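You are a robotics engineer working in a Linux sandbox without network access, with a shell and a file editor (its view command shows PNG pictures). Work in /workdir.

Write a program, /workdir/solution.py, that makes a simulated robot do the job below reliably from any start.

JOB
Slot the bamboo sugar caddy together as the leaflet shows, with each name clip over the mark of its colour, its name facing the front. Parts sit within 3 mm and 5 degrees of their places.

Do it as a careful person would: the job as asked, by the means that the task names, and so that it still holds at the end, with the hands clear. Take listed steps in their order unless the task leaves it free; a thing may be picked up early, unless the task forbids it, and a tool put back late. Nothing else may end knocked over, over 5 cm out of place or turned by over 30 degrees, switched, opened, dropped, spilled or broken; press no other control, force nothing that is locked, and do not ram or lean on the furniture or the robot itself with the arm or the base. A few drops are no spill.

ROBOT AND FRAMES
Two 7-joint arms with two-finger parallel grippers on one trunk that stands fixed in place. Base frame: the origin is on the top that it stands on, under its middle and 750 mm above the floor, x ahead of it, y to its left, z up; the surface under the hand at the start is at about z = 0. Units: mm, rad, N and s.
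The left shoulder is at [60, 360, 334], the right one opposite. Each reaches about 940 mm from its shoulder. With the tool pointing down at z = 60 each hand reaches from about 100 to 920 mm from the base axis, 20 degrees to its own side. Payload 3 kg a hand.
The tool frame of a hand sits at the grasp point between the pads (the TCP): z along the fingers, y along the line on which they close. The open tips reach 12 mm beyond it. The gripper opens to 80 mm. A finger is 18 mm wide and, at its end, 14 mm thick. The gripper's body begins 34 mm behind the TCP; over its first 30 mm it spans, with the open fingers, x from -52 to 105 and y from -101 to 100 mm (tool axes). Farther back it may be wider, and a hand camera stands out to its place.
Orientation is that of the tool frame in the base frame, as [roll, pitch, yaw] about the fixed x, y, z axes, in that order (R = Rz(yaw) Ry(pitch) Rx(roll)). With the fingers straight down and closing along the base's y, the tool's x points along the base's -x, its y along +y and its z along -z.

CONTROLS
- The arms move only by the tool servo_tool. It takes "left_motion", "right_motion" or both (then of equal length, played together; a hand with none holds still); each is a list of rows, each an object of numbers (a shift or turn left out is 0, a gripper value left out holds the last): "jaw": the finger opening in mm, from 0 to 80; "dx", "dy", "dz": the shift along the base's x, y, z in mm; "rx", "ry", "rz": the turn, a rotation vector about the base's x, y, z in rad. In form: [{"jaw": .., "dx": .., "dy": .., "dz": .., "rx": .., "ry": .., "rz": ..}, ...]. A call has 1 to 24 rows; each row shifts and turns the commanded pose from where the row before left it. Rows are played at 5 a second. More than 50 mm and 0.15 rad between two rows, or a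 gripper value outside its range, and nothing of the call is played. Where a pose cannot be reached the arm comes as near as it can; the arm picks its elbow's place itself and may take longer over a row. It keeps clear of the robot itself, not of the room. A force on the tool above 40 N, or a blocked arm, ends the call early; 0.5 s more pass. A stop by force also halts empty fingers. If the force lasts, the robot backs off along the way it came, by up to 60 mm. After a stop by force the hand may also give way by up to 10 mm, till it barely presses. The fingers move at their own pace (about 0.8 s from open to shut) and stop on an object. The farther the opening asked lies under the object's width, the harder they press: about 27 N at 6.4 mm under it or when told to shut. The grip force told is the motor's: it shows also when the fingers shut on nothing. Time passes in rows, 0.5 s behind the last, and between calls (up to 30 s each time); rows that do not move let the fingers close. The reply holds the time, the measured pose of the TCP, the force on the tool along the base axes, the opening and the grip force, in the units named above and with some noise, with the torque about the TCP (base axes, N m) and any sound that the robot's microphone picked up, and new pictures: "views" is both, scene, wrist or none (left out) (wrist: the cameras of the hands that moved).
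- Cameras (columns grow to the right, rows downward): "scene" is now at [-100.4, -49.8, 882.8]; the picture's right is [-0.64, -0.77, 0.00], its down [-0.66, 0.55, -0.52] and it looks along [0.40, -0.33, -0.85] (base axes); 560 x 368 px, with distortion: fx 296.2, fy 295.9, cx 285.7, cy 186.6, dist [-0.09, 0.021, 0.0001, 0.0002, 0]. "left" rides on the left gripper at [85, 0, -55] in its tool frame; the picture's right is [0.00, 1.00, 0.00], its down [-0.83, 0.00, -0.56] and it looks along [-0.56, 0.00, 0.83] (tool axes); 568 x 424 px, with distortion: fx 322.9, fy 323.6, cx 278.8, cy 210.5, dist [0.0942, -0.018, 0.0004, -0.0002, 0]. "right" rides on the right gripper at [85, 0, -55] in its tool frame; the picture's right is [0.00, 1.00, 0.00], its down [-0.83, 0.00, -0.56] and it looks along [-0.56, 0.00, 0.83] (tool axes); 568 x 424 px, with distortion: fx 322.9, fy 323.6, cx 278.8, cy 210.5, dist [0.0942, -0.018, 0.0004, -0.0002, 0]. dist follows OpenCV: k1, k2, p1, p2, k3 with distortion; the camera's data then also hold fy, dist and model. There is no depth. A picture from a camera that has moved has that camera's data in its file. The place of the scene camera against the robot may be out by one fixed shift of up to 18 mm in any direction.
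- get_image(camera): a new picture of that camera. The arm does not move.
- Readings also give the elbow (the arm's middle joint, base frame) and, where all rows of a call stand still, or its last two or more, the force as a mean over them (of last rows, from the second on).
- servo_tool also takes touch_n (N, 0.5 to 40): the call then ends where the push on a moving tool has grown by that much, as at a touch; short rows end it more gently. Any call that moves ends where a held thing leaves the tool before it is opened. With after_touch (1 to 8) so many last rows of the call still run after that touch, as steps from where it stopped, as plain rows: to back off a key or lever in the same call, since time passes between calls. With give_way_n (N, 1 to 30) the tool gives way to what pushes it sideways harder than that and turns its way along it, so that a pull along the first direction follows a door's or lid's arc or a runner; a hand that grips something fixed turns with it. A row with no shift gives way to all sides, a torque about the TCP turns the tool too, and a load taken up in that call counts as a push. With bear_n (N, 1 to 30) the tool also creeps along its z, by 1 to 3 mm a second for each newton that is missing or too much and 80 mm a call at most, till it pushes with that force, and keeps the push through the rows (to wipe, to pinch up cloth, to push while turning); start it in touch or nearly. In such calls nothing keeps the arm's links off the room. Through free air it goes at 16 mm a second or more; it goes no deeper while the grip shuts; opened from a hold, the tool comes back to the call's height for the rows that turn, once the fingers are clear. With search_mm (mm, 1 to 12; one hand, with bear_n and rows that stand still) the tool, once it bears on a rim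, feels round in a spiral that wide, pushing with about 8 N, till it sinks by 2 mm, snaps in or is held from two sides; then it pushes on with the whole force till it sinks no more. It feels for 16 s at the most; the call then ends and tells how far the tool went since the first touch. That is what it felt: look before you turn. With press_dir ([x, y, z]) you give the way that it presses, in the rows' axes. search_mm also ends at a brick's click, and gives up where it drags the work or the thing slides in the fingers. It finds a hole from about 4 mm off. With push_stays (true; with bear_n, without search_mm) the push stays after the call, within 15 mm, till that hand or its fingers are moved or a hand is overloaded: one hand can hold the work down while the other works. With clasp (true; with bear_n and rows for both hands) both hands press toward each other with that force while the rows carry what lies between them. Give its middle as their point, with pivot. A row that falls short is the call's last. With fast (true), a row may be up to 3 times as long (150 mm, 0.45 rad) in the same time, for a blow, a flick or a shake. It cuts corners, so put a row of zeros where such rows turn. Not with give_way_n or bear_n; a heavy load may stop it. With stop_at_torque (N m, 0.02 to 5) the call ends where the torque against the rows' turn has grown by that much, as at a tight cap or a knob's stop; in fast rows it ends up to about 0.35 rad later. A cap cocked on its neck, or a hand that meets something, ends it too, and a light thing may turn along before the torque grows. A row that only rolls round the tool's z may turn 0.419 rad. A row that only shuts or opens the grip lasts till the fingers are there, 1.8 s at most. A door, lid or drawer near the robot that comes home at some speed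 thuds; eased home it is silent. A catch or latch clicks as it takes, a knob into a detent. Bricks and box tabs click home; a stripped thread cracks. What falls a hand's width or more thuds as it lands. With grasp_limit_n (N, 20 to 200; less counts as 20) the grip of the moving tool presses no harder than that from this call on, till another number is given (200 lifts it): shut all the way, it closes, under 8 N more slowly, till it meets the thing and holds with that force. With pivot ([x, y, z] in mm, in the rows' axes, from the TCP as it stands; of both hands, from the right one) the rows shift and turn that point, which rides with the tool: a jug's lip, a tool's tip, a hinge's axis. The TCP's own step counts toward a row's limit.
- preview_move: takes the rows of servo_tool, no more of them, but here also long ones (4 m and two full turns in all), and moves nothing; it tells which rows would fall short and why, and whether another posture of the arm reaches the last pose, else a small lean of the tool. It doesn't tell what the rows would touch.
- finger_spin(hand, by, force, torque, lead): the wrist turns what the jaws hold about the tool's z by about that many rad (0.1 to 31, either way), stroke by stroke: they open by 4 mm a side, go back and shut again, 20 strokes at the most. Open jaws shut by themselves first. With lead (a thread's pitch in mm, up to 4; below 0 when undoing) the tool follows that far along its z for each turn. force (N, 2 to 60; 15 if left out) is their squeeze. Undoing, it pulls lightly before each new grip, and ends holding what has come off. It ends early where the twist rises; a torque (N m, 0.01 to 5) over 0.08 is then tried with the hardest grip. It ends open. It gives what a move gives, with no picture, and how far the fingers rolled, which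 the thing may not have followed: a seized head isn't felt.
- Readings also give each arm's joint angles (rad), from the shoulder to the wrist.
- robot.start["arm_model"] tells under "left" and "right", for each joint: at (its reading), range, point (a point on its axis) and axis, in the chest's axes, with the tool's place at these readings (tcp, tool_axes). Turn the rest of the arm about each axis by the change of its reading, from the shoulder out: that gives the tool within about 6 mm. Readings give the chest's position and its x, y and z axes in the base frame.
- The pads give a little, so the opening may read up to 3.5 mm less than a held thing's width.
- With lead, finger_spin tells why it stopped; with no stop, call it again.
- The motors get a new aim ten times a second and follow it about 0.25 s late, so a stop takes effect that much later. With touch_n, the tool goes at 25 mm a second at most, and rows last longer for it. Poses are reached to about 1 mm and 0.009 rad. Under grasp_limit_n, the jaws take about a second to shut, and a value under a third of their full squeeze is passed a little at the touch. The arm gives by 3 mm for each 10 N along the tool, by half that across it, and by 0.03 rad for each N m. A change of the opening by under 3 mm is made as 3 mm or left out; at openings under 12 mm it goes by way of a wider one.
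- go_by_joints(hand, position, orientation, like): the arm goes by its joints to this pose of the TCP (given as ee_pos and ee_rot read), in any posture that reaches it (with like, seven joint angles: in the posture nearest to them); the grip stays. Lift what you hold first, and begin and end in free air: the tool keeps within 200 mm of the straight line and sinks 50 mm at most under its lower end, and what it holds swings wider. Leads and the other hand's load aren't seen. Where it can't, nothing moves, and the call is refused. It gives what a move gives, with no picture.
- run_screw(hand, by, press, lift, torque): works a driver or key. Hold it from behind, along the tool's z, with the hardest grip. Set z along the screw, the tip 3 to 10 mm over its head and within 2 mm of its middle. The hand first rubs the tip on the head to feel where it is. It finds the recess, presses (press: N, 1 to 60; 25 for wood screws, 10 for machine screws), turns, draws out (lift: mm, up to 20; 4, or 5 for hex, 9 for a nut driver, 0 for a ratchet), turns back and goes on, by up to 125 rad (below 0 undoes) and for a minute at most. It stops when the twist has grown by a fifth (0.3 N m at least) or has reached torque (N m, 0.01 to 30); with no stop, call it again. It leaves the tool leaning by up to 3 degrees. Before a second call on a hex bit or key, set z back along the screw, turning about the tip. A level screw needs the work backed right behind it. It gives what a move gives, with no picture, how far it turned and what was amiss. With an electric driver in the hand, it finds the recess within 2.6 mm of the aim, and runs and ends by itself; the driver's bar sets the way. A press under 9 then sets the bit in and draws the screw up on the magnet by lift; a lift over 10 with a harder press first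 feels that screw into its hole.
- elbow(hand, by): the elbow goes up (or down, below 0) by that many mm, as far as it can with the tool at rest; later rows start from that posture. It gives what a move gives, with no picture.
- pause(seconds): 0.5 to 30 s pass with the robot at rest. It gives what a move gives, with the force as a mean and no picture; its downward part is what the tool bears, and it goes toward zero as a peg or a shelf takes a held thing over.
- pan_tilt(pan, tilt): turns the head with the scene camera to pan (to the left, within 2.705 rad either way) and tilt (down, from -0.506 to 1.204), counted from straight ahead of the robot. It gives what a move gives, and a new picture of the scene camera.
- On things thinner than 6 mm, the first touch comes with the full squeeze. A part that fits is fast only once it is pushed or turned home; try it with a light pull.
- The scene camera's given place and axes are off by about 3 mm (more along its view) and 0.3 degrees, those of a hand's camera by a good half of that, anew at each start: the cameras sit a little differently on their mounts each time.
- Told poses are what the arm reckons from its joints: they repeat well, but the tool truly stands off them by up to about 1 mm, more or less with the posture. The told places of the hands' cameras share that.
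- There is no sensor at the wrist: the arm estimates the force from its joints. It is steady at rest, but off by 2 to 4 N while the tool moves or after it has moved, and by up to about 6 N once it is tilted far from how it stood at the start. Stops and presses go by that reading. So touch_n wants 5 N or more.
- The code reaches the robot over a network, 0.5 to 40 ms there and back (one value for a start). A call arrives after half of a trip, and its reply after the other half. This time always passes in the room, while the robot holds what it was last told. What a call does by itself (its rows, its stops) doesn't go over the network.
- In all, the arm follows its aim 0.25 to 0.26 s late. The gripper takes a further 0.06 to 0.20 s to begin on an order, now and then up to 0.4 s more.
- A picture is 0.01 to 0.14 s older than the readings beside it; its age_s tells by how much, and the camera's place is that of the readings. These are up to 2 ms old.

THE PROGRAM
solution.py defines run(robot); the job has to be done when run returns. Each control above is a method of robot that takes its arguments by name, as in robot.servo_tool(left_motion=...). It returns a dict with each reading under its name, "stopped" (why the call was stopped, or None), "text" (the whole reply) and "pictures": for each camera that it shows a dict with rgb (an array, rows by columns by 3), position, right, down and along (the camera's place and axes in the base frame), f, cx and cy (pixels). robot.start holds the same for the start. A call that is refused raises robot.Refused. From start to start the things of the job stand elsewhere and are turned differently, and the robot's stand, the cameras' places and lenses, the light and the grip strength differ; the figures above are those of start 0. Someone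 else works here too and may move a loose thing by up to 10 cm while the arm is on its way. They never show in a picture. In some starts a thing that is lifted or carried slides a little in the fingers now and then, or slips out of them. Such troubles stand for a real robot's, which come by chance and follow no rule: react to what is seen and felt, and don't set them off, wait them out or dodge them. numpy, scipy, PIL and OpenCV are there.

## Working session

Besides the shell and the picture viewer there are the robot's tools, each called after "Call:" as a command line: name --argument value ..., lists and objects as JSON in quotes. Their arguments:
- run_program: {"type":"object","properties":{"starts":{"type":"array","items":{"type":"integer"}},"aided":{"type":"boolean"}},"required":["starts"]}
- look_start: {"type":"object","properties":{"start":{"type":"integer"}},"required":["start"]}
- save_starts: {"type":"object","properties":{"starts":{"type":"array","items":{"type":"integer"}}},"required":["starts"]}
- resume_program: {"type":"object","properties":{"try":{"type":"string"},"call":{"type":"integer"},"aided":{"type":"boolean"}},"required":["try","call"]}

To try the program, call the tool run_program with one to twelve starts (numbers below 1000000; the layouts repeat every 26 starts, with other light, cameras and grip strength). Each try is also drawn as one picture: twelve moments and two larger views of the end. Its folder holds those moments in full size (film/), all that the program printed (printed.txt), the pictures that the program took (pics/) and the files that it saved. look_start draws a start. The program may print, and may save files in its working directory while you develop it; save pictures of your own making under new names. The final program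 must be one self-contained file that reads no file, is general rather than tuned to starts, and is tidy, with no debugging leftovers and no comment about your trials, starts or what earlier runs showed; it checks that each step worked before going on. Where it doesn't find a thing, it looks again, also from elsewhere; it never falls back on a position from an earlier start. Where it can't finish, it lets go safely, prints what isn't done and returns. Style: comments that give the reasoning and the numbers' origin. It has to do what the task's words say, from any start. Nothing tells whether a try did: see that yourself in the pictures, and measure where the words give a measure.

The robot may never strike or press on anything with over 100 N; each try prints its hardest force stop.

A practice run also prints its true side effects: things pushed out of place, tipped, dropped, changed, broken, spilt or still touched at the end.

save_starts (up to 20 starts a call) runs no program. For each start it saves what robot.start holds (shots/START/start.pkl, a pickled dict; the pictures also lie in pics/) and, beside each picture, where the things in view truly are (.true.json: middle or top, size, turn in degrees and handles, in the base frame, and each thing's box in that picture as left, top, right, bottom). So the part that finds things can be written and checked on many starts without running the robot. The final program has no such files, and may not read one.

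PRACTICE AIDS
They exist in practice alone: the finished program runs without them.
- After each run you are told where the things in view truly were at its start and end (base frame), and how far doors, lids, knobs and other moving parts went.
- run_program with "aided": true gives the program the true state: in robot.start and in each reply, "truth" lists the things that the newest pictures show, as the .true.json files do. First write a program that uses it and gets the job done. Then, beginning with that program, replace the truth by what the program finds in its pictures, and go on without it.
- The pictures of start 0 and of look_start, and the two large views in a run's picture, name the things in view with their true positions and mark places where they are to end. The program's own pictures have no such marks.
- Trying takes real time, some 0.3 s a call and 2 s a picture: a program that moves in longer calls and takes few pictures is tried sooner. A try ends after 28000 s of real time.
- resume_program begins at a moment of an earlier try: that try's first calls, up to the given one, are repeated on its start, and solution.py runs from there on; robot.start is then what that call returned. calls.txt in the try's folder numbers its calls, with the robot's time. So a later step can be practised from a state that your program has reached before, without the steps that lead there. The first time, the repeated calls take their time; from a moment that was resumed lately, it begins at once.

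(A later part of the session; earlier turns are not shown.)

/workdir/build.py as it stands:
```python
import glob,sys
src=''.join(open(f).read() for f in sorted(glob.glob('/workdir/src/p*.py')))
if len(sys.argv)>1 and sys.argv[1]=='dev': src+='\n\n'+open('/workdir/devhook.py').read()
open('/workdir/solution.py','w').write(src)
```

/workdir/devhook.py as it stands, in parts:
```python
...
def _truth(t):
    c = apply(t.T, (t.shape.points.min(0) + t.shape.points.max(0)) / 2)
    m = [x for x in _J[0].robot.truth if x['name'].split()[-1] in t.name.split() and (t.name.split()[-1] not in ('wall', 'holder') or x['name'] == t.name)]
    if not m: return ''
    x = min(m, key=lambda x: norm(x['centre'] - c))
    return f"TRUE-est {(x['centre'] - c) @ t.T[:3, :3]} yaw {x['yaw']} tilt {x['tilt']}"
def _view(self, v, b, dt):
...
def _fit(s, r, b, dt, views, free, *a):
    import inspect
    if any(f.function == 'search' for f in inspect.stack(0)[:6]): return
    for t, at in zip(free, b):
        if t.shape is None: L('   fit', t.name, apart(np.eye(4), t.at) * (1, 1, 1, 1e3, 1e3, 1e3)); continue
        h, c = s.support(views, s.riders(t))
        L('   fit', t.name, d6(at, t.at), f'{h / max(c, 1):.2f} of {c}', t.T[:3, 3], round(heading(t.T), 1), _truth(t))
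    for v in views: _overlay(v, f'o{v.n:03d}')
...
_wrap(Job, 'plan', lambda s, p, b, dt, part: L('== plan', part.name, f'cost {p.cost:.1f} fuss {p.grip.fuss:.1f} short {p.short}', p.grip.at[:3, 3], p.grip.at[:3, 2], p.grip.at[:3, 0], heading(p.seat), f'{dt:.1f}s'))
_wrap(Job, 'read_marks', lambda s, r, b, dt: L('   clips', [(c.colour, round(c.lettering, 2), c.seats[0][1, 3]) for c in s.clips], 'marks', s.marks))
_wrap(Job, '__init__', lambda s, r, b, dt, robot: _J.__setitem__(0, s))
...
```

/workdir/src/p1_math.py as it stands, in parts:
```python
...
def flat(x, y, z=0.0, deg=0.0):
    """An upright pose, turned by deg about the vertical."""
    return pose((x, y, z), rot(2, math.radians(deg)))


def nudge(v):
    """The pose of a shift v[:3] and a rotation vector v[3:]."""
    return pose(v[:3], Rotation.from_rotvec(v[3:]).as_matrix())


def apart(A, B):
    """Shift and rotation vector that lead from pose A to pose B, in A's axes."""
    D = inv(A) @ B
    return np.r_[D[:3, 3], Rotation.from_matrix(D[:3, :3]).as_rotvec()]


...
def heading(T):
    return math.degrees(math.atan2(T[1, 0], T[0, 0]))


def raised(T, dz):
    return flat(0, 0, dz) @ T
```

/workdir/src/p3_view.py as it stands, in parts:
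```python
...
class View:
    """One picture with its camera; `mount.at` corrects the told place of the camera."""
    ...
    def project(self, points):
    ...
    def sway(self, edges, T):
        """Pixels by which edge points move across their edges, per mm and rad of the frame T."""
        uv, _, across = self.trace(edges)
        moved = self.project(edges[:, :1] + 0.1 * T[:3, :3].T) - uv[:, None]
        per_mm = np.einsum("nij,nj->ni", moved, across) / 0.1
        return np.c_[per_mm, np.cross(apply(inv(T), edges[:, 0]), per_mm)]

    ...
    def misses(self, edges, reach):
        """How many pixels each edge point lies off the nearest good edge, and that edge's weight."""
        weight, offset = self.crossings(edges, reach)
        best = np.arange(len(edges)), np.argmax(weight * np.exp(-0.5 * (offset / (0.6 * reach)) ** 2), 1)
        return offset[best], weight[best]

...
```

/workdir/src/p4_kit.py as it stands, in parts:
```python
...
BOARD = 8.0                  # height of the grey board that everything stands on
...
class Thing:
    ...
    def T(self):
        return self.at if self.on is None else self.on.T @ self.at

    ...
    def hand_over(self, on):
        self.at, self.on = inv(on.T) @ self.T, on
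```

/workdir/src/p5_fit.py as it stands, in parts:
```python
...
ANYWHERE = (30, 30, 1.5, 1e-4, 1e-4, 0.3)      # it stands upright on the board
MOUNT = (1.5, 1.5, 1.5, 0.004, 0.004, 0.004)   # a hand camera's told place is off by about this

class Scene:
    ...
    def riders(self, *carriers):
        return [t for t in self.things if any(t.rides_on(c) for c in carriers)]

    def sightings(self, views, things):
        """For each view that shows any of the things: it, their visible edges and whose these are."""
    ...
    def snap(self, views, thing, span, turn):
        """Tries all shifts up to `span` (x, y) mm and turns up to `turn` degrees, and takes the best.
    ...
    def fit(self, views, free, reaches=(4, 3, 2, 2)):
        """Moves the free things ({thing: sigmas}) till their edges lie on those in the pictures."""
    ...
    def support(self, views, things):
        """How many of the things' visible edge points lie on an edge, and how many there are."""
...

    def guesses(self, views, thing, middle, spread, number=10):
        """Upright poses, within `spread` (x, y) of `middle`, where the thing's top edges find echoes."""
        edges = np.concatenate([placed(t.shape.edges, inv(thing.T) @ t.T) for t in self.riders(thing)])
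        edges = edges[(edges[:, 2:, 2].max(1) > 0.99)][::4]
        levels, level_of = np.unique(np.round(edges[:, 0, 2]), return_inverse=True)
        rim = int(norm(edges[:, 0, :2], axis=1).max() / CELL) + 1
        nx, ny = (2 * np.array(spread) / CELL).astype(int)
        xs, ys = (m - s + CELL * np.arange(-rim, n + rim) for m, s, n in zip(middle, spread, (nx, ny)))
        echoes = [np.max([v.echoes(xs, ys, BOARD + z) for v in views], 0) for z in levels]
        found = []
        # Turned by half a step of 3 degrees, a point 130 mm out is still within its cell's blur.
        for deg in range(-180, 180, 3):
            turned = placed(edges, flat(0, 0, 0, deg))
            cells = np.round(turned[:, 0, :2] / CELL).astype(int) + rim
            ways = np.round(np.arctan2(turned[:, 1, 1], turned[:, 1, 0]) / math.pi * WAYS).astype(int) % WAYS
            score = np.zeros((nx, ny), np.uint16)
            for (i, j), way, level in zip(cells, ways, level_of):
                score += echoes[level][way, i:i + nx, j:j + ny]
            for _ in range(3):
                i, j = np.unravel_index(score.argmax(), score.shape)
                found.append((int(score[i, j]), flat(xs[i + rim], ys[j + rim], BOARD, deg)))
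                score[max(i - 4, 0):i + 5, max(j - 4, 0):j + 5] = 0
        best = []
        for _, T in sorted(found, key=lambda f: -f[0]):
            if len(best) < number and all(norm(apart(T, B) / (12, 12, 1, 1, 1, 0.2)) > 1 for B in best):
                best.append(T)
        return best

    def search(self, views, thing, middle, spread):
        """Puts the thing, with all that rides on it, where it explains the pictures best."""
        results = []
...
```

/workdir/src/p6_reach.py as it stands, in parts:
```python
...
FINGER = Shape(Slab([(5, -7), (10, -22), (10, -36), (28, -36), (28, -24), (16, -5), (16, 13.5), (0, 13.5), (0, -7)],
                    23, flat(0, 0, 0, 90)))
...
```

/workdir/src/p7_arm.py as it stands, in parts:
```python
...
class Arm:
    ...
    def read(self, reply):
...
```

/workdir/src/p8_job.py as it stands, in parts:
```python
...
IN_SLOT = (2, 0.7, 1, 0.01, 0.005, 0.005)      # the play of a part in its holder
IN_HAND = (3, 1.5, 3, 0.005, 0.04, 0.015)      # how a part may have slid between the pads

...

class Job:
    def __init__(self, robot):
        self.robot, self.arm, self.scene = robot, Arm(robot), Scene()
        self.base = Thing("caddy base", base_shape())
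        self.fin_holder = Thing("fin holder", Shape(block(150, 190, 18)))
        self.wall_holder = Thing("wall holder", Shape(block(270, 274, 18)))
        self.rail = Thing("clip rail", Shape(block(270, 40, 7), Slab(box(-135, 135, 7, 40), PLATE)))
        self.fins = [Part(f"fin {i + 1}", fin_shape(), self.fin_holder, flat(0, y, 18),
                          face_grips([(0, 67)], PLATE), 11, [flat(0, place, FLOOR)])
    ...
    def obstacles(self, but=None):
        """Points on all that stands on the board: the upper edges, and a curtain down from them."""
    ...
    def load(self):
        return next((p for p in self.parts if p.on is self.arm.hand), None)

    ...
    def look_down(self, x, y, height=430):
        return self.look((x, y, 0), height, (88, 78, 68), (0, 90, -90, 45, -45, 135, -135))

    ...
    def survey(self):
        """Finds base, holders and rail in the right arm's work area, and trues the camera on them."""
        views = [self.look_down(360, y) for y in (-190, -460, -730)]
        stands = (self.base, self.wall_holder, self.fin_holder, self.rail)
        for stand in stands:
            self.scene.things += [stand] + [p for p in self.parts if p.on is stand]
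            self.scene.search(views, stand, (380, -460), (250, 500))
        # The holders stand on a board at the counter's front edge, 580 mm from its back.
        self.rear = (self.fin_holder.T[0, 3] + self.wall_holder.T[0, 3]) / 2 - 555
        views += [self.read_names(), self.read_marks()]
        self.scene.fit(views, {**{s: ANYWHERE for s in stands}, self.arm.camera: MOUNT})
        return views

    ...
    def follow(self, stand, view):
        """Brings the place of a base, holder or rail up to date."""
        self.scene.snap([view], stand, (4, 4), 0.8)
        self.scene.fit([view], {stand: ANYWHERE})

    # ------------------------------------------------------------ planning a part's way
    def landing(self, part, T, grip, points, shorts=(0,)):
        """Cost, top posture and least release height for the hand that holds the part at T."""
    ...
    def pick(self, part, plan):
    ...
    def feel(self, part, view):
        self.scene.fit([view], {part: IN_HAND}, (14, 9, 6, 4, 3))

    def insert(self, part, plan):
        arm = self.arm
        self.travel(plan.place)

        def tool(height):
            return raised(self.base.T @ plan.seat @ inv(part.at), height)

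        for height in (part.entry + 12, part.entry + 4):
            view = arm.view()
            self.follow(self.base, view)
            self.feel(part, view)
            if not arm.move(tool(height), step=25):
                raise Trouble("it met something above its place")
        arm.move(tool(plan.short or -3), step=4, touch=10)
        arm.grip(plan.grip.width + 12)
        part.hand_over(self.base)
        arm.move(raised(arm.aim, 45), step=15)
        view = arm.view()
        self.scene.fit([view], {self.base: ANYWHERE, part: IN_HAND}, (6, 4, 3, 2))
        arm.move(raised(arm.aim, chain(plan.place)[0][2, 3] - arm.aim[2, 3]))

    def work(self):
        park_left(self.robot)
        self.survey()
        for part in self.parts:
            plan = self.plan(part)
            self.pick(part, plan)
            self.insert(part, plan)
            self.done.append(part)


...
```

```bash
cd /workdir; cat > replay.py <<'E'
import sys,time,json,glob,pickle,os
exec(''.join(open(f).read() for f in sorted(glob.glob('/workdir/src/p*.py'))))
np.set_printoptions(precision=2,suppress=True,linewidth=170)
class R: start=pickle.load(open('/workdir/shots/0/start.pkl','rb'))
def newjob(): return Job(R())
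def state(run,n): return pickle.load(open(glob.glob(f'/workdir/runs/{run}*')[0]+f'/v{n:03d}.pkl','rb'))
def getview(j,run,n):
    s=state(run,n); T=s['told']
    pic=dict(right=T[:3,0],down=T[:3,1],along=T[:3,2],position=T[:3,3],f=s['f'][0],fy=s['f'][1],cx=s['centre'][0],cy=s['centre'][1],dist=s['dist'],rgb=s['rgb'])
    v=View(pic,j.arm.camera,[(FINGER,s['hand']@flat(0,0,0,d)@flat(0,s['width']/2-0.7)) for d in(0,180)]); v.n=n; v.state=s
    return v
def restore(j,run,n):
    s=state(run,n); al=[j.base,j.wall_holder,j.fin_holder,j.rail,j.arm.hand]; by={t.name:t for t in al}
    pool=al+j.parts; j.scene.things=[]
    for name,on,at in s['things']:
        t=next(t for t in pool if t.name==name and t not in j.scene.things); t.on=by.get(on); t.at=at; j.scene.things.append(t)
    j.arm.hand.at=s['hand']; j.arm.camera.at=s['mount']; j.arm.width=s['width']
    return getview(j,run,n)
def d6(A,B):
    v=apart(A,B); return np.r_[v[:3],np.degrees(v[3:])]
def draw(j,v,s=1.5):
    im=cv2.resize(np.clip(v.rgb*220/np.percentile(v.rgb,98),0,255).astype(np.uint8),None,fx=s,fy=s,interpolation=cv2.INTER_CUBIC)
    for _,E,o in j.scene.sightings([v],j.scene.things):
        miss,w=v.misses(E,3)
        for u,m,ww in zip(v.project(E[:,0]),miss,w): cv2.circle(im,tuple(np.round(((u+.5)*s-.5)*8).astype(int)),6,(0,255,0) if ww*np.exp(-.5*m**2)>.4 else (255,0,0),-1,cv2.LINE_AA,3)
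    return im
def show(ims,cols=2):
    while len(ims)%cols: ims.append(ims[0]*0)
    cv2.imwrite('/workdir/pics/m.png',np.vstack([np.hstack(ims[i:i+cols]) for i in range(0,len(ims),cols)])[...,::-1])
E
cat > t1.py <<'E'
from replay import *
for sz,mz,ns in((1.5,1.5,(1,2,3,4,5)),(0.3,3.5,(1,2,3,4,5)),(0.03,3.5,(1,2,3,4,5)),(5,5,(1,2,3,4,5)),(5,5,(1,2,3,4,5,6,7)),(0.03,3.5,(1,2,3,4,5,6,7))):
    j=newjob(); restore(j,'009',6); j.arm.camera.at=np.eye(4)
    views=[getview(j,'009',n) for n in ns]
    st=(j.base,j.wall_holder,j.fin_holder,j.rail)
    for s in st: s.at[2,3]=8
    j.scene.fit(views,{**{s:(30,30,sz,1e-4,1e-4,.3) for s in st},j.arm.camera:(1.5,1.5,mz,.004,.004,.004)},(6,4,3,2,2))
    print(sz,mz,apart(np.eye(4),j.arm.camera.at)*(1,1,1,1e3,1e3,1e3),[s.T[:3,3] for s in st],j.scene.support(views,j.scene.things))
E
python3 t1.py; cat runs/009_start12/pics/*right.json | head -30
```

```text
1.5 1.5 [-1.2   1.73  0.82  0.47 -0.32  1.22] [array([ 363.39, -470.24,    5.9 ]), array([ 402.86, -181.35,    5.68]), array([ 364.39, -740.79,    6.44]), array([ 527.66, -495.88,    6.42])] (np.float64(5592.85446515424), 8067)
0.3 3.5 [-1.26  2.25 -0.94  0.25 -0.23  1.13] [array([ 363.93, -470.25,    7.72]), array([ 403.4 , -181.37,    7.55]), array([ 364.96, -740.84,    8.11]), array([ 528.2 , -495.84,    8.11])] (np.float64(5548.910819126873), 8039)
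0.03 3.5 [-1.39  2.27 -1.08  0.24  0.    0.87] [array([ 363.96, -470.27,    7.99]), array([ 403.37, -181.43,    7.99]), array([ 365.01, -740.93,    8.01]), array([ 528.22, -495.77,    8.01])] (np.float64(5523.548074416759), 8037)
5 5 [-1.17  1.05  3.04  0.68 -0.35  1.25] [array([ 362.69, -470.24,    3.65]), array([ 402.18, -181.35,    3.44]), array([ 363.68, -740.76,    4.21]), array([ 526.97, -495.89,    4.25])] (np.float64(5639.649720252747), 8136)
5 5 [-2.37  1.23  1.41 -0.42  2.6   0.89] [array([ 363.25, -470.23,    5.44]), array([ 402.7 , -181.25,    5.13]), array([ 364.54, -740.72,    5.7 ]), array([ 527.59, -495.54,    5.8 ])] (np.float64(6952.475945642745), 10128)
0.03 3.5 [-2.39  2.23 -0.97  0.1   2.59  1.04] [array([ 363.89, -470.25,    7.99]), array([ 403.39, -181.36,    7.99]), array([ 365.08, -740.78,    8.01]), array([ 528.2 , -495.52,    8.01])] (np.float64(6856.398875393452), 10044)
{"position": [232.0, -414.5, 421.8], "right": [-0.0007, 1.0, -0.0023], "down": [0.8255, 0.0019, 0.5644], "along": [0.5644, -0.0015, -0.8255], "f": 322.9, "cx": 278.8, "cy": 210.5, "fy": 323.6, "dist": [0.0942, -0.018, 0.0004, -0.0002, 0], "model": "radial", "age_s": 0.135}{"position": [344.8, -190.1, 428.4], "right": [0.0012, 1.0, -0.0016], "down": [0.9994, -0.0012, 0.0348], "along": [0.0348, -0.0016, -0.9994], "f": 322.9, "cx": 278.8, "cy": 210.5, "fy": 323.6, "dist": [0.0942, -0.018, 0.0004, -0.0002, 0], "model": "radial", "age_s": 0.137}{"position": [345.3, -459.5, 428.8], "right": [-0.0003, 1.0, -0.0074], "down": [0.9994, 0.0006, 0.0347], "along": [0.0347, -0.0074, -0.9994], "f": 322.9, "cx": 278.8, "cy": 210.5, "fy": 323.6, "dist": [0.0942, -0.018, 0.0004, -0.0002, 0], "model": "radial", "age_s": 0.13}{"position": [345.6, -729.8, 428.8], "right": [-0.0054, 1.0, -0.0007],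 "down": [0.9994, 0.0053, 0.0347], "along": [0.0347, -0.0006, -0.9994], "f": 322.9, "cx": 278.8, "cy": 210.5, "fy": 323.6, "dist": [0.0942, -0.018, 0.0004, -0.0002, 0], "model": "radial", "age_s": 0.111}{"position": [700.9, -500.2, 247.5], "right": [-0.0344, -0.9994, 0.0032], "down": [-0.7636, 0.0284, 0.6451], "along": [-0.6447, 0.0197, -0.7641], "f": 322.9, "cx": 278.8, "cy": 210.5, "fy": 323.6, "dist": [0.0942, -0.018, 0.0004, -0.0002, 0], "model": "radial", "age_s": 0.114}{"position": [615.5, -477.3, 245.5], "right": [-0.0348, -0.9994, 0.0011], "down": [-0.8286, 0.0295, 0.559], "along": [-0.5588, 0.0185, -0.8291], "f": 322.9, "cx": 278.8, "cy": 210.5, "fy": 323.6, "dist": [0.0942, -0.018, 0.0004, -0.0002, 0], "model": "radial", "age_s": 0.133}{"position": [311.5, -674.3, 342.8], "right": [0.0318, 0.9995, 0.0021], "down": [0.9832, -0.0317, 0.1798], "along": [0.1797, -0.0037, -0.9837], "f": 322.9, "cx": 278.8, "cy": 210.5, "fy": 323.6, "dist": [0.0942, -0.018, 0.0004, -0.0002, 0], "model": "radial", "age_s": 0.122}{"position": [311.3, -673.5, 218.7], "right": [0.0313, 0.9995, -0.0055], "down": [0.9838, -0.0298, 0.177], "along": [0.1767, -0.011, -0.9842], "f": 322.9, "cx": 278.8, "cy": 210.5, "fy": 323.6, "dist": [0.0942, -0.018, 0.0004, -0.0002, 0], "model": "radial", "age_s": 0.115}{"position": [311.9, -672.8, 174.0], "right": [0.0314, 0.9995, -0.0059], "down": [0.9837, -0.0298, 0.1772], "along": [0.177, -0.0113, -0.9842], "f": 322.9, "cx": 278.8, "cy": 210.5, "fy": 323.6, "dist": [0.0942, -0.018, 0.0004, -0.0002, 0], "model": "radial", "age_s": 0.111}{"position": [310.1, -410.5, 343.4], "right": [0.0319, 0.9995, -0.0046], "down": [0.9836, -0.0306, 0.1775], "along": [0.1772, -0.0103, -0.9841], "f": 322.9, "cx": 278.8, "cy": 210.5, "fy": 323.6, "dist": [0.0942, -0.018,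 0.0004, -0.0002, 0], "model": "radial", "age_s": 0.111}{"position": [308.4, -410.5, 195.6], "right": [0.0316, 0.9995, 0.001], "down": [0.9811, -0.0311, 0.1915], "along": [0.1914, -0.0051, -0.9815], "f": 322.9, "cx": 278.8, "cy": 210.5, "fy": 323.6, "dist": [0.0942, -0.018, 0.0004, -0.0002, 0], "model": "radial", "age_s": 0.107}{"position": [308.2, -409.5, 214.0], "right": [0.033, 0.9994, 0.0035], "down": [0.9807, -0.033, 0.1927], "along": [0.1927, -0.0029, -0.9812], "f": 322.9, "cx": 278.8, "cy": 210.5, "fy": 323.6, "dist": [0.0942, -0.018, 0.0004, -0.0002, 0], "model": "radial", "age_s": 0.126}{"position": [297.9, -737.7, 334.1], "right": [0.0342, 0.9994, -0.0024], "down": [0.949, -0.0317, 0.3138], "along": [0.3135, -0.013, -0.9495], "f": 322.9, "cx": 278.8, "cy": 210.5, "fy": 323.6, "dist": [0.0942, -0.018, 0.0004, -0.0002, 0], "model": "radial", "age_s": 0.127}{"position": [297.7, -737.9, 210.1], "right": [0.0336, 0.9994, -0.0026], "down": [0.949, -0.031, 0.3136], "along": [0.3134, -0.013, -0.9495], "f": 322.9, "cx": 278.8, "cy": 210.5, "fy": 323.6, "dist": [0.0942, -0.018, 0.0004, -0.0002, 0], "model": "radial", "age_s": 0.137}{"position": [298.3, -738.4, 165.8], "right": [0.0328, 0.9994, -0.0018], "down": [0.9491, -0.0306, 0.3136], "along": [0.3134, -0.012, -0.9496], "f": 322.9, "cx": 278.8, "cy": 210.5, "fy": 323.6, "dist": [0.0942, -0.018, 0.0004, -0.0002, 0], "model": "radial", "age_s": 0.134}{"position": [297.5, -466.9, 334.7], "right": [0.0307, 0.9995, 0.0004], "down": [0.9499, -0.0293, 0.3111], "along": [0.311, -0.0091, -0.9504], "f": 322.9, "cx": 278.8, "cy": 210.5, "fy": 323.6, "dist": [0.0942, -0.018, 0.0004, -0.0002, 0], "model": "radial", "age_s": 0.112}{"position": [296.4, -467.4, 187.1], "right": [0.0311, 0.9995, 0.0032], "down": [0.9475, -0.0305, 0.3183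], "along": [0.3181, -0.0069, -0.948], "f": 322.9, "cx": 278.8, "cy": 210.5, "fy": 323.6, "dist": [0.0942, -0.018, 0.0004, -0.0002, 0], "model": "radial", "age_s": 0.131}{"position": [297.0, -467.6, 208.4], "right": [0.0308, 0.9995, 0.0033], "down": [0.948, -0.0302, 0.3171], "along": [0.3171, -0.0067, -0.9484], "f": 322.9, "cx": 278.8, "cy": 210.5, "fy": 323.6, "dist": [0.0942, -0.018, 0.0004, -0.0002, 0], "model": "radial", "age_s": 0.131}{"position": [286.4, -802.3, 325.3], "right": [0.0298, 0.9995, -0.0012], "down": [0.8958, -0.0262, 0.4437], "along": [0.4435, -0.0143, -0.8961], "f": 322.9, "cx": 278.8, "cy": 210.5, "fy": 323.6, "dist": [0.0942, -0.018, 0.0004, -0.0002, 0], "model": "radial", "age_s": 0.109}{"position": [286.9, -803.0, 200.3], "right": [0.03, 0.9995, -0.0014], "down": [0.8958, -0.0263, 0.4436], "along": [0.4434, -0.0145, -0.8962], "f": 322.9, "cx": 278.8, "cy": 210.5, "fy": 323.6, "dist": [0.0942, -0.018, 0.0004, -0.0002, 0], "model": "radial", "age_s": 0.119}{"position": [286.1, -803.1, 155.9], "right": [0.0367, 0.9993, -0.0004], "down": [0.8959, -0.0327, 0.443], "along": [0.4427, -0.0165, -0.8965], "f": 322.9, "cx": 278.8, "cy": 210.5, "fy": 323.6, "dist": [0.0942, -0.018, 0.0004, -0.0002, 0], "model": "radial", "age_s": 0.131}{"position": [286.1, -524.7, 325.4], "right": [0.0325, 0.9995, -0.0026], "down": [0.8965, -0.028, 0.442], "along": [0.4418, -0.0167, -0.897], "f": 322.9, "cx": 278.8, "cy": 210.5, "fy": 323.6, "dist": [0.0942, -0.018, 0.0004, -0.0002, 0], "model": "radial", "age_s": 0.11}{"position": [284.3, -525.9, 177.4], "right": [0.0328, 0.9994, 0.0057], "down": [0.8957, -0.0318, 0.4435], "along": [0.4435, -0.0094, -0.8963], "f": 322.9, "cx": 278.8, "cy": 210.5, "fy": 323.6, "dist": [0.0942, -0.018, 0.0004, -0.0002, 0], "model": "radial",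 "age_s": 0.127}{"position": [284.5, -527.4, 197.7], "right": [0.0256, 0.9997, 0.0097], "down": [0.8927, -0.0272, 0.4499], "along": [0.4499, -0.0029, -0.893], "f": 322.9, "cx": 278.8, "cy": 210.5, "fy": 323.6, "dist": [0.0942, -0.018, 0.0004, -0.0002, 0], "model": "radial", "age_s": 0.116}{"position": [286.9, -204.4, 355.7], "right": [-0.9995, 0.0299, 0.0006], "down": [0.0295, 0.9837, 0.1775], "along": [0.0047, 0.1775, -0.9841], "f": 322.9, "cx": 278.8, "cy": 210.5, "fy": 323.6, "dist": [0.0942, -0.018, 0.0004, -0.0002, 0], "model": "radial", "age_s": 0.128}{"position": [287.3, -203.8, 230.0], "right": [-0.9995, 0.0297, 0.0009], "down": [0.0293, 0.9838, 0.1772], "along": [0.0043, 0.1772, -0.9841], "f": 322.9, "cx": 278.8, "cy": 210.5, "fy": 323.6, "dist": [0.0942, -0.018, 0.0004, -0.0002, 0], "model": "radial", "age_s": 0.135}{"position": [288.0, -203.7, 185.0], "right": [-0.9995, 0.0306, 0.001], "down": [0.0303, 0.9836, 0.1776], "along": [0.0044, 0.1776, -0.9841], "f": 322.9, "cx": 278.8, "cy": 210.5, "fy": 323.6, "dist": [0.0942, -0.018, 0.0004, -0.0002, 0], "model": "radial", "age_s": 0.121}{"position": [282.9, -441.9, 355.8], "right": [0.9997, -0.0239, 0.001], "down": [-0.0237, -0.9833, 0.1802], "along": [-0.0033, -0.1802, -0.9836], "f": 322.9, "cx": 278.8, "cy": 210.5, "fy": 323.6, "dist": [0.0942, -0.018, 0.0004, -0.0002, 0], "model": "radial", "age_s": 0.117}{"position": [281.0, -443.0, 344.5], "right": [0.9992, -0.0374, 0.0088], "down": [-0.0383, -0.985, 0.1684], "along": [0.0024, -0.1686, -0.9857], "f": 322.9, "cx": 278.8, "cy": 210.5, "fy": 323.6, "dist": [0.0942, -0.018, 0.0004, -0.0002, 0], "model": "radial", "age_s": 0.131}{"position": [280.4, -442.6, 240.7], "right": [0.9992, -0.0362, 0.0131], "down": [-0.0378, -0.9848, 0.1694], "along": [0.0068, -0.1697, -0.9855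], "f": 322.9, "cx": 278.8, "cy": 210.5, "fy": 323.6, "dist": [0.0942, -0.018, 0.0004, -0.0002, 0], "model": "radial", "age_s": 0.127}{"position": [365.6, -235.4, 307.7], "right": [-0.9994, 0.0331, -0.0009], "down": [0.0268, 0.8268, 0.5619], "along": [0.0193, 0.5616, -0.8272], "f": 322.9, "cx": 278.8, "cy": 210.5, "fy": 323.6, "dist": [0.0942, -0.018, 0.0004, -0.0002, 0], "model": "radial", "age_s": 0.135}{"position": [365.3, -235.1, 180.3], "right": [-0.9994, 0.033, -0.0009], "down": [0.0267, 0.8268, 0.5617], "along": [0.0193, 0.5615, -0.8273], "f": 322.9, "cx": 278.8, "cy": 210.5, "fy": 323.6, "dist": [0.0942, -0.018, 0.0004, -0.0002, 0], "model": "radial", "age_s": 0.135}{"position": [366.7, -234.2, 135.8], "right": [-0.9994, 0.0328, -0.0011], "down": [0.0266, 0.8269, 0.5617], "along": [0.0193, 0.5615, -0.8273], "f": 322.9, "cx": 278.8, "cy": 210.5, "fy": 323.6, "dist": [0.0942, -0.018, 0.0004, -0.0002, 0], "model": "radial", "age_s": 0.131}{"position": [361.0, -525.7, 307.6], "right": [-0.9994, 0.0341, 0.003], "down": [0.03, 0.829, 0.5584], "along": [0.0166, 0.5581, -0.8296], "f": 322.9, "cx": 278.8, "cy": 210.5, "fy": 323.6, "dist": [0.0942, -0.018, 0.0004, -0.0002, 0], "model": "radial", "age_s": 0.113}{"position": [361.4, -523.3, 240.5], "right": [-0.9995, 0.0268, 0.012], "down": [0.029, 0.8321, 0.5539], "along": [0.0049, 0.554, -0.8325], "f": 322.9, "cx": 278.8, "cy": 210.5, "fy": 323.6, "dist": [0.0942, -0.018, 0.0004, -0.0002, 0], "model": "radial", "age_s": 0.113}{"position": [361.9, -523.0, 192.3], "right": [-0.9995, 0.0282, 0.0159], "down": [0.0324, 0.8335, 0.5516], "along": [0.0024, 0.5518, -0.834], "f": 322.9, "cx": 278.8, "cy": 210.5, "fy": 323.6, "dist": [0.0942, -0.018, 0.0004, -0.0002, 0], "model": "radial", "age_s": 0.135}{"position": [514.2, -297.6,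 282.7], "right": [-0.9994, 0.0328, -0.0047], "down": [0.0245, 0.8283, 0.5597], "along": [0.0223, 0.5592, -0.8287], "f": 322.9, "cx": 278.8, "cy": 210.5, "fy": 323.6, "dist": [0.0942, -0.018, 0.0004, -0.0002, 0], "model": "radial", "age_s": 0.115}{"position": [515.0, -298.5, 154.7], "right": [-0.9994, 0.0324, -0.0005], "down": [0.0264, 0.8264, 0.5625], "along": [0.0187, 0.5621, -0.8268], "f": 322.9, "cx": 278.8, "cy": 210.5, "fy": 323.6, "dist": [0.0942, -0.018, 0.0004, -0.0002, 0], "model": "radial", "age_s": 0.139}{"position": [514.8, -299.0, 109.9], "right": [-0.9994, 0.0324, -0.0003], "down": [0.0267, 0.8264, 0.5625], "along": [0.0184, 0.5622, -0.8268], "f": 322.9, "cx": 278.8, "cy": 210.5, "fy": 323.6, "dist": [0.0942, -0.018, 0.0004, -0.0002, 0], "model": "radial", "age_s": 0.115}{"position": [442.5, -584.3, 282.2], "right": [-0.9995, 0.03, 0.0026], "down": [0.0264, 0.8286, 0.5591], "along": [0.0146, 0.559, -0.8291], "f": 322.9, "cx": 278.8, "cy": 210.5, "fy": 323.6, "dist": [0.0942, -0.018, 0.0004, -0.0002, 0], "model": "radial", "age_s": 0.13}{"position": [442.3, -587.1, 183.0], "right": [-0.9995, 0.0297, 0.0114], "down": [0.0309, 0.8256, 0.5635], "along": [0.0074, 0.5636, -0.826], "f": 322.9, "cx": 278.8, "cy": 210.5, "fy": 323.6, "dist": [0.0942, -0.018, 0.0004, -0.0002, 0], "model": "radial", "age_s": 0.122}{"position": [440.5, -585.6, 197.9], "right": [-0.999, 0.0429, 0.0082], "down": [0.0401, 0.8253, 0.5632], "along": [0.0174, 0.563, -0.8263], "f": 322.9, "cx": 278.8, "cy": 210.5, "fy": 323.6, "dist": [0.0942, -0.018, 0.0004, -0.0002, 0], "model": "radial", "age_s": 0.111}{"position": [446.8, -237.9, 310.3], "right": [-0.9994, 0.0351, 0.0004], "down": [0.0346, 0.9838, 0.1757], "along": [0.0059, 0.1756, -0.9845], "f": 322.9, "cx": 278.8, "cy": 210.5, "fy": 323.6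, "dist": [0.0942, -0.018, 0.0004, -0.0002, 0], "model": "radial", "age_s": 0.11}{"position": [446.5, -238.3, 183.1], "right": [-0.9994, 0.0347, 0.0001], "down": [0.0343, 0.9839, 0.1757], "along": [0.006, 0.1756, -0.9844], "f": 322.9, "cx": 278.8, "cy": 210.5, "fy": 323.6, "dist": [0.0942, -0.018, 0.0004, -0.0002, 0], "model": "radial", "age_s": 0.134}{"position": [446.7, -238.2, 138.4], "right": [-0.9994, 0.0336, 0.001], "down": [0.0332, 0.9839, 0.1756], "along": [0.005, 0.1755, -0.9844], "f": 322.9, "cx": 278.8, "cy": 210.5, "fy": 323.6, "dist": [0.0942, -0.018, 0.0004, -0.0002, 0], "model": "radial", "age_s": 0.137}{"position": [283.8, -410.3, 310.3], "right": [0.9995, -0.0315, -0.0], "down": [-0.031, -0.984, 0.1758], "along": [-0.0055, -0.1757, -0.9844], "f": 322.9, "cx": 278.8, "cy": 210.5, "fy": 323.6, "dist": [0.0942, -0.018, 0.0004, -0.0002, 0], "model": "radial", "age_s": 0.108}{"position": [282.2, -409.7, 295.2], "right": [0.9997, -0.0227, 0.0034], "down": [-0.023, -0.9803, 0.196], "along": [-0.001, -0.196, -0.9806], "f": 322.9, "cx": 278.8, "cy": 210.5, "fy": 323.6, "dist": [0.0942, -0.018, 0.0004, -0.0002, 0], "model": "radial", "age_s": 0.109}{"position": [282.2, -409.3, 293.4], "right": [0.9997, -0.0225, 0.0059], "down": [-0.0232, -0.9799, 0.1981], "along": [0.0014, -0.1982, -0.9802], "f": 322.9, "cx": 278.8, "cy": 210.5, "fy": 323.6, "dist": [0.0942, -0.018, 0.0004, -0.0002, 0], "model": "radial", "age_s": 0.117}
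```

```bash
cd /workdir; python3 - <<'E'
import pickle
print({(p['f'],p['cx'],p['cy'],p['dist'][0]) for s in range(26) for p in [pickle.load(open(f'shots/{s}/start.pkl','rb'))['pictures']['right']]})
E
cat > t1.py <<'E'
from replay import *
ims=[]
for n in (9,10,15,16,21,22,27,28,33,34,39,40,45,46):
    j=newjob(); v=restore(j,'009',n); j.arm.camera.at=nudge(np.array([-1.3,2.25,-1,.25e-3,-.2e-3,1.1e-3]))
    for p in j.parts:
        if p.on is j.base: p.at=min(p.seats,key=lambda s:norm(apart(s,p.at)[3:]))
    j.base.at=flat(363.9,-470.2,8,-1.9)
    j.scene.snap([v],j.base,(3,3),.8); j.scene.fit([v],{j.base:ANYWHERE})
    h,c=j.scene.support([v],j.scene.riders(j.base))
    print(n,j.base.T[:3,3],round(heading(j.base.T),2),round(h/c,2),c)
    if n in(16,34,39,40): ims.append(draw(j,v,1.4))
show(ims)
E
python3 t1.py
```

```text
{(322.9, 278.8, 210.5, np.float64(0.0942))}
9 [ 364.14 -469.93    8.58] -1.92 0.76 549
10 [ 364.03 -469.09    8.09] -1.8 0.72 286
15 [ 363.69 -470.03    8.36] -1.91 0.72 808
16 [ 363.78 -469.74    8.28] -1.84 0.6 387
21 [ 363.54 -469.84    8.44] -1.87 0.69 822
22 [ 363.85 -469.81    8.43] -1.79 0.57 332
27 [ 363.31 -470.44    8.6 ] -1.91 0.7 912
28 [ 362.96 -470.35    8.38] -1.89 0.69 926
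33 [ 363.25 -469.9     7.65] -1.7 0.7 714
34 [ 363.26 -469.75    7.98] -1.69 0.7 642
39 [ 363.18 -470.16    7.28] -1.64 0.7 867
40 [ 363.17 -470.26    7.93] -1.68 0.77 378
45 [ 363.59 -469.71    8.5 ] -1.33 0.77 1013
46 [ 363.56 -469.67    8.44] -1.34 0.73 1043
```

View /workdir/pics/m.png

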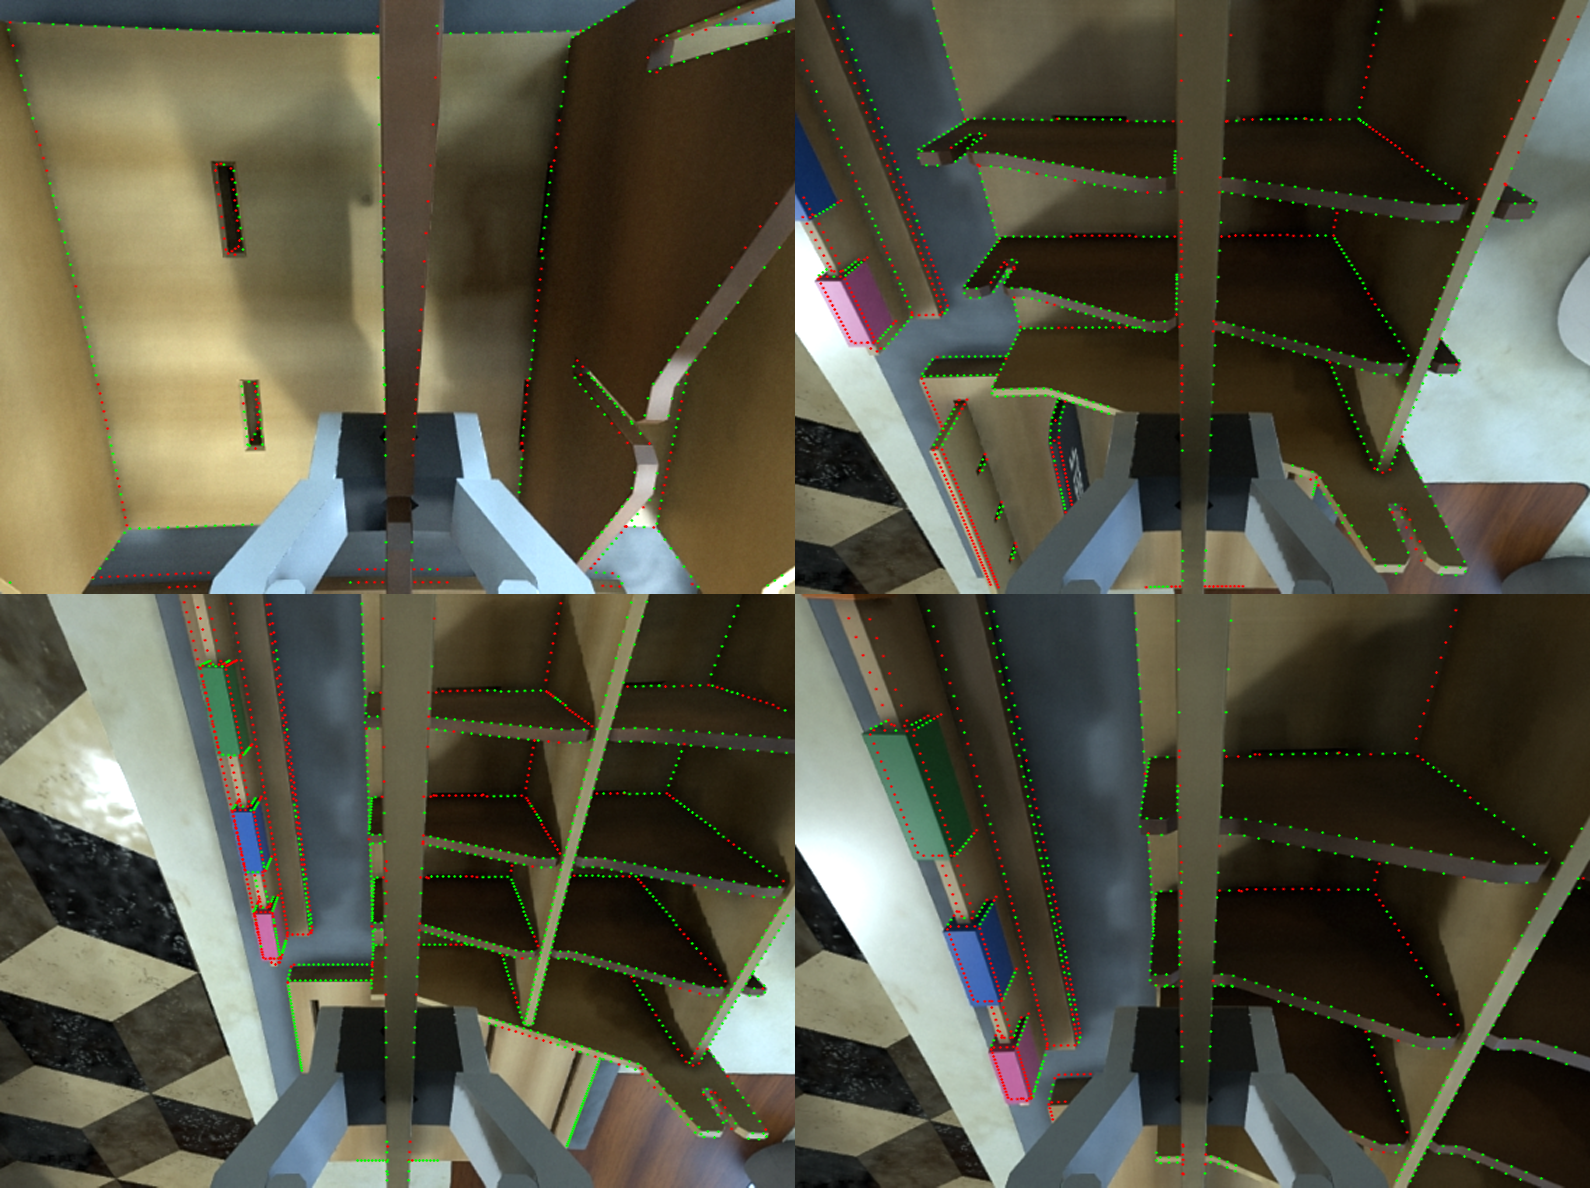

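```bash
cd /workdir; python3 - <<'E'
s=open('src/p5_fit.py').read()
s=s.replace('''MOUNT = (1.5, 1.5, 1.5, 0.004, 0.004, 0.004)   # a hand camera's told place is off by about this''','''ON_BOARD = (30, 30, 0.1, 1e-4, 1e-4, 0.3)      # the same, with the board's height taken as known
MOUNT = (1.5, 1.5, 3, 0.004, 0.004, 0.004)     # a hand camera's told place is off by about this''')
s=s.replace('''    def guesses(''','''    def agreement(self, views, thing):
        """The share of edge points that lie on an edge, of those that fix x or those that fix y.

        The worse of the two counts: a plate that has slid along itself still matches in most of its length.
        """
        hits, count = np.full(2, 4.0), np.full(2, 8.0)
        for view, edges, _ in self.sightings(views, self.riders(thing)):
            miss, weight = view.misses(edges, 3)
            share = view.sway(edges, thing.T)[:, :2] ** 2
            share /= share.sum(1, keepdims=True) + 1e-9
            hits += weight * np.exp(-0.5 * miss ** 2) @ share
            count += share.sum(0)
        return (hits / count).min() if count.sum() > 60 else 0.0

    def guesses(''')
open('src/p5_fit.py','w').write(s)
s=open('src/p8_job.py').read()
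s=s.replace('''        self.scene.fit(views, {**{s: ANYWHERE for s in stands}, self.arm.camera: MOUNT})
''','''        for stand in stands:
            stand.at = raised(stand.at, BOARD - stand.at[2, 3])
        self.scene.fit(views, {**{s: ON_BOARD for s in stands}, self.arm.camera: MOUNT}, (6, 4, 3, 2, 2))
''')
s=s.replace('''        self.scene.snap([view], stand, (4, 4), 0.8)
        self.scene.fit([view], {stand: ANYWHERE})
''','''        before = stand.at
        self.scene.snap([view], stand, (5, 5), 0.8)
        self.scene.fit([view], {stand: ANYWHERE})
        if self.scene.agreement([view], stand) < 0.33:
            view = self.look_down(*before[:2, 3])
            self.scene.search([view], stand, before[:2, 3], (150, 150))
            raise Moved()
''')
s=s.replace('''        self.scene.fit([view], {part: IN_HAND}, (14, 9, 6, 4, 3))''','''        self.scene.fit([view], {part: IN_JAWS}, (14, 9, 6, 4, 3))''')
s=s.replace('''IN_HAND = (''','''IN_JAWS = (0.01, 1.5, 0.01, 1e-4, 1e-4, 0.015)
IN_HAND = (''')
s=s.replace('''        part.hand_over(self.base)
''','''        part.on, part.at = self.base, plan.seat
''')
s=s.replace("self.scene.fit([view], {self.base: ANYWHERE, part: IN_HAND}, (6, 4, 3, 2))","self.scene.fit([view], {self.base: ANYWHERE, part: IN_SLOT}, (6, 4, 3, 2))\n        part.at = plan.seat")
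s=s.replace('''            plan = self.plan(part)
            self.pick(part, plan)
            self.insert(part, plan)
''','''            for _ in range(3):
                try:
                    if part.on is not self.arm.hand:
                        plan = self.plan(part)
                        self.pick(part, plan)
                    else:
                        plan = plan._replace(place=self.landing(part, self.base.T @ plan.seat, plan.grip, self.obstacles())[1])
                    self.insert(part, plan)
                    break
                except Moved:
                    pass
''')
s=s.replace('''class Job:''','''class Moved(Trouble):
    pass


class Job:''')
open('src/p8_job.py','w').write(s)
s=open('devhook.py').read()
s=s.replace("f'{h / max(c, 1):.2f} of {c}',","f'{h / max(c, 1):.2f}/{s.agreement(views, t):.2f} of {c}',").replace('"TRUE-est {','"T {')
s=s.replace("[(c.colour, round(c.lettering, 2), c.seats[0][1, 3]) for c in s.clips], 'marks', s.marks","[(round(float(c.lettering), 2), int(c.seats[0][1, 3])) for c in s.clips]")
open('devhook.py','w').write(s)
E
python3 build.py dev
```

```text
(no output)
```

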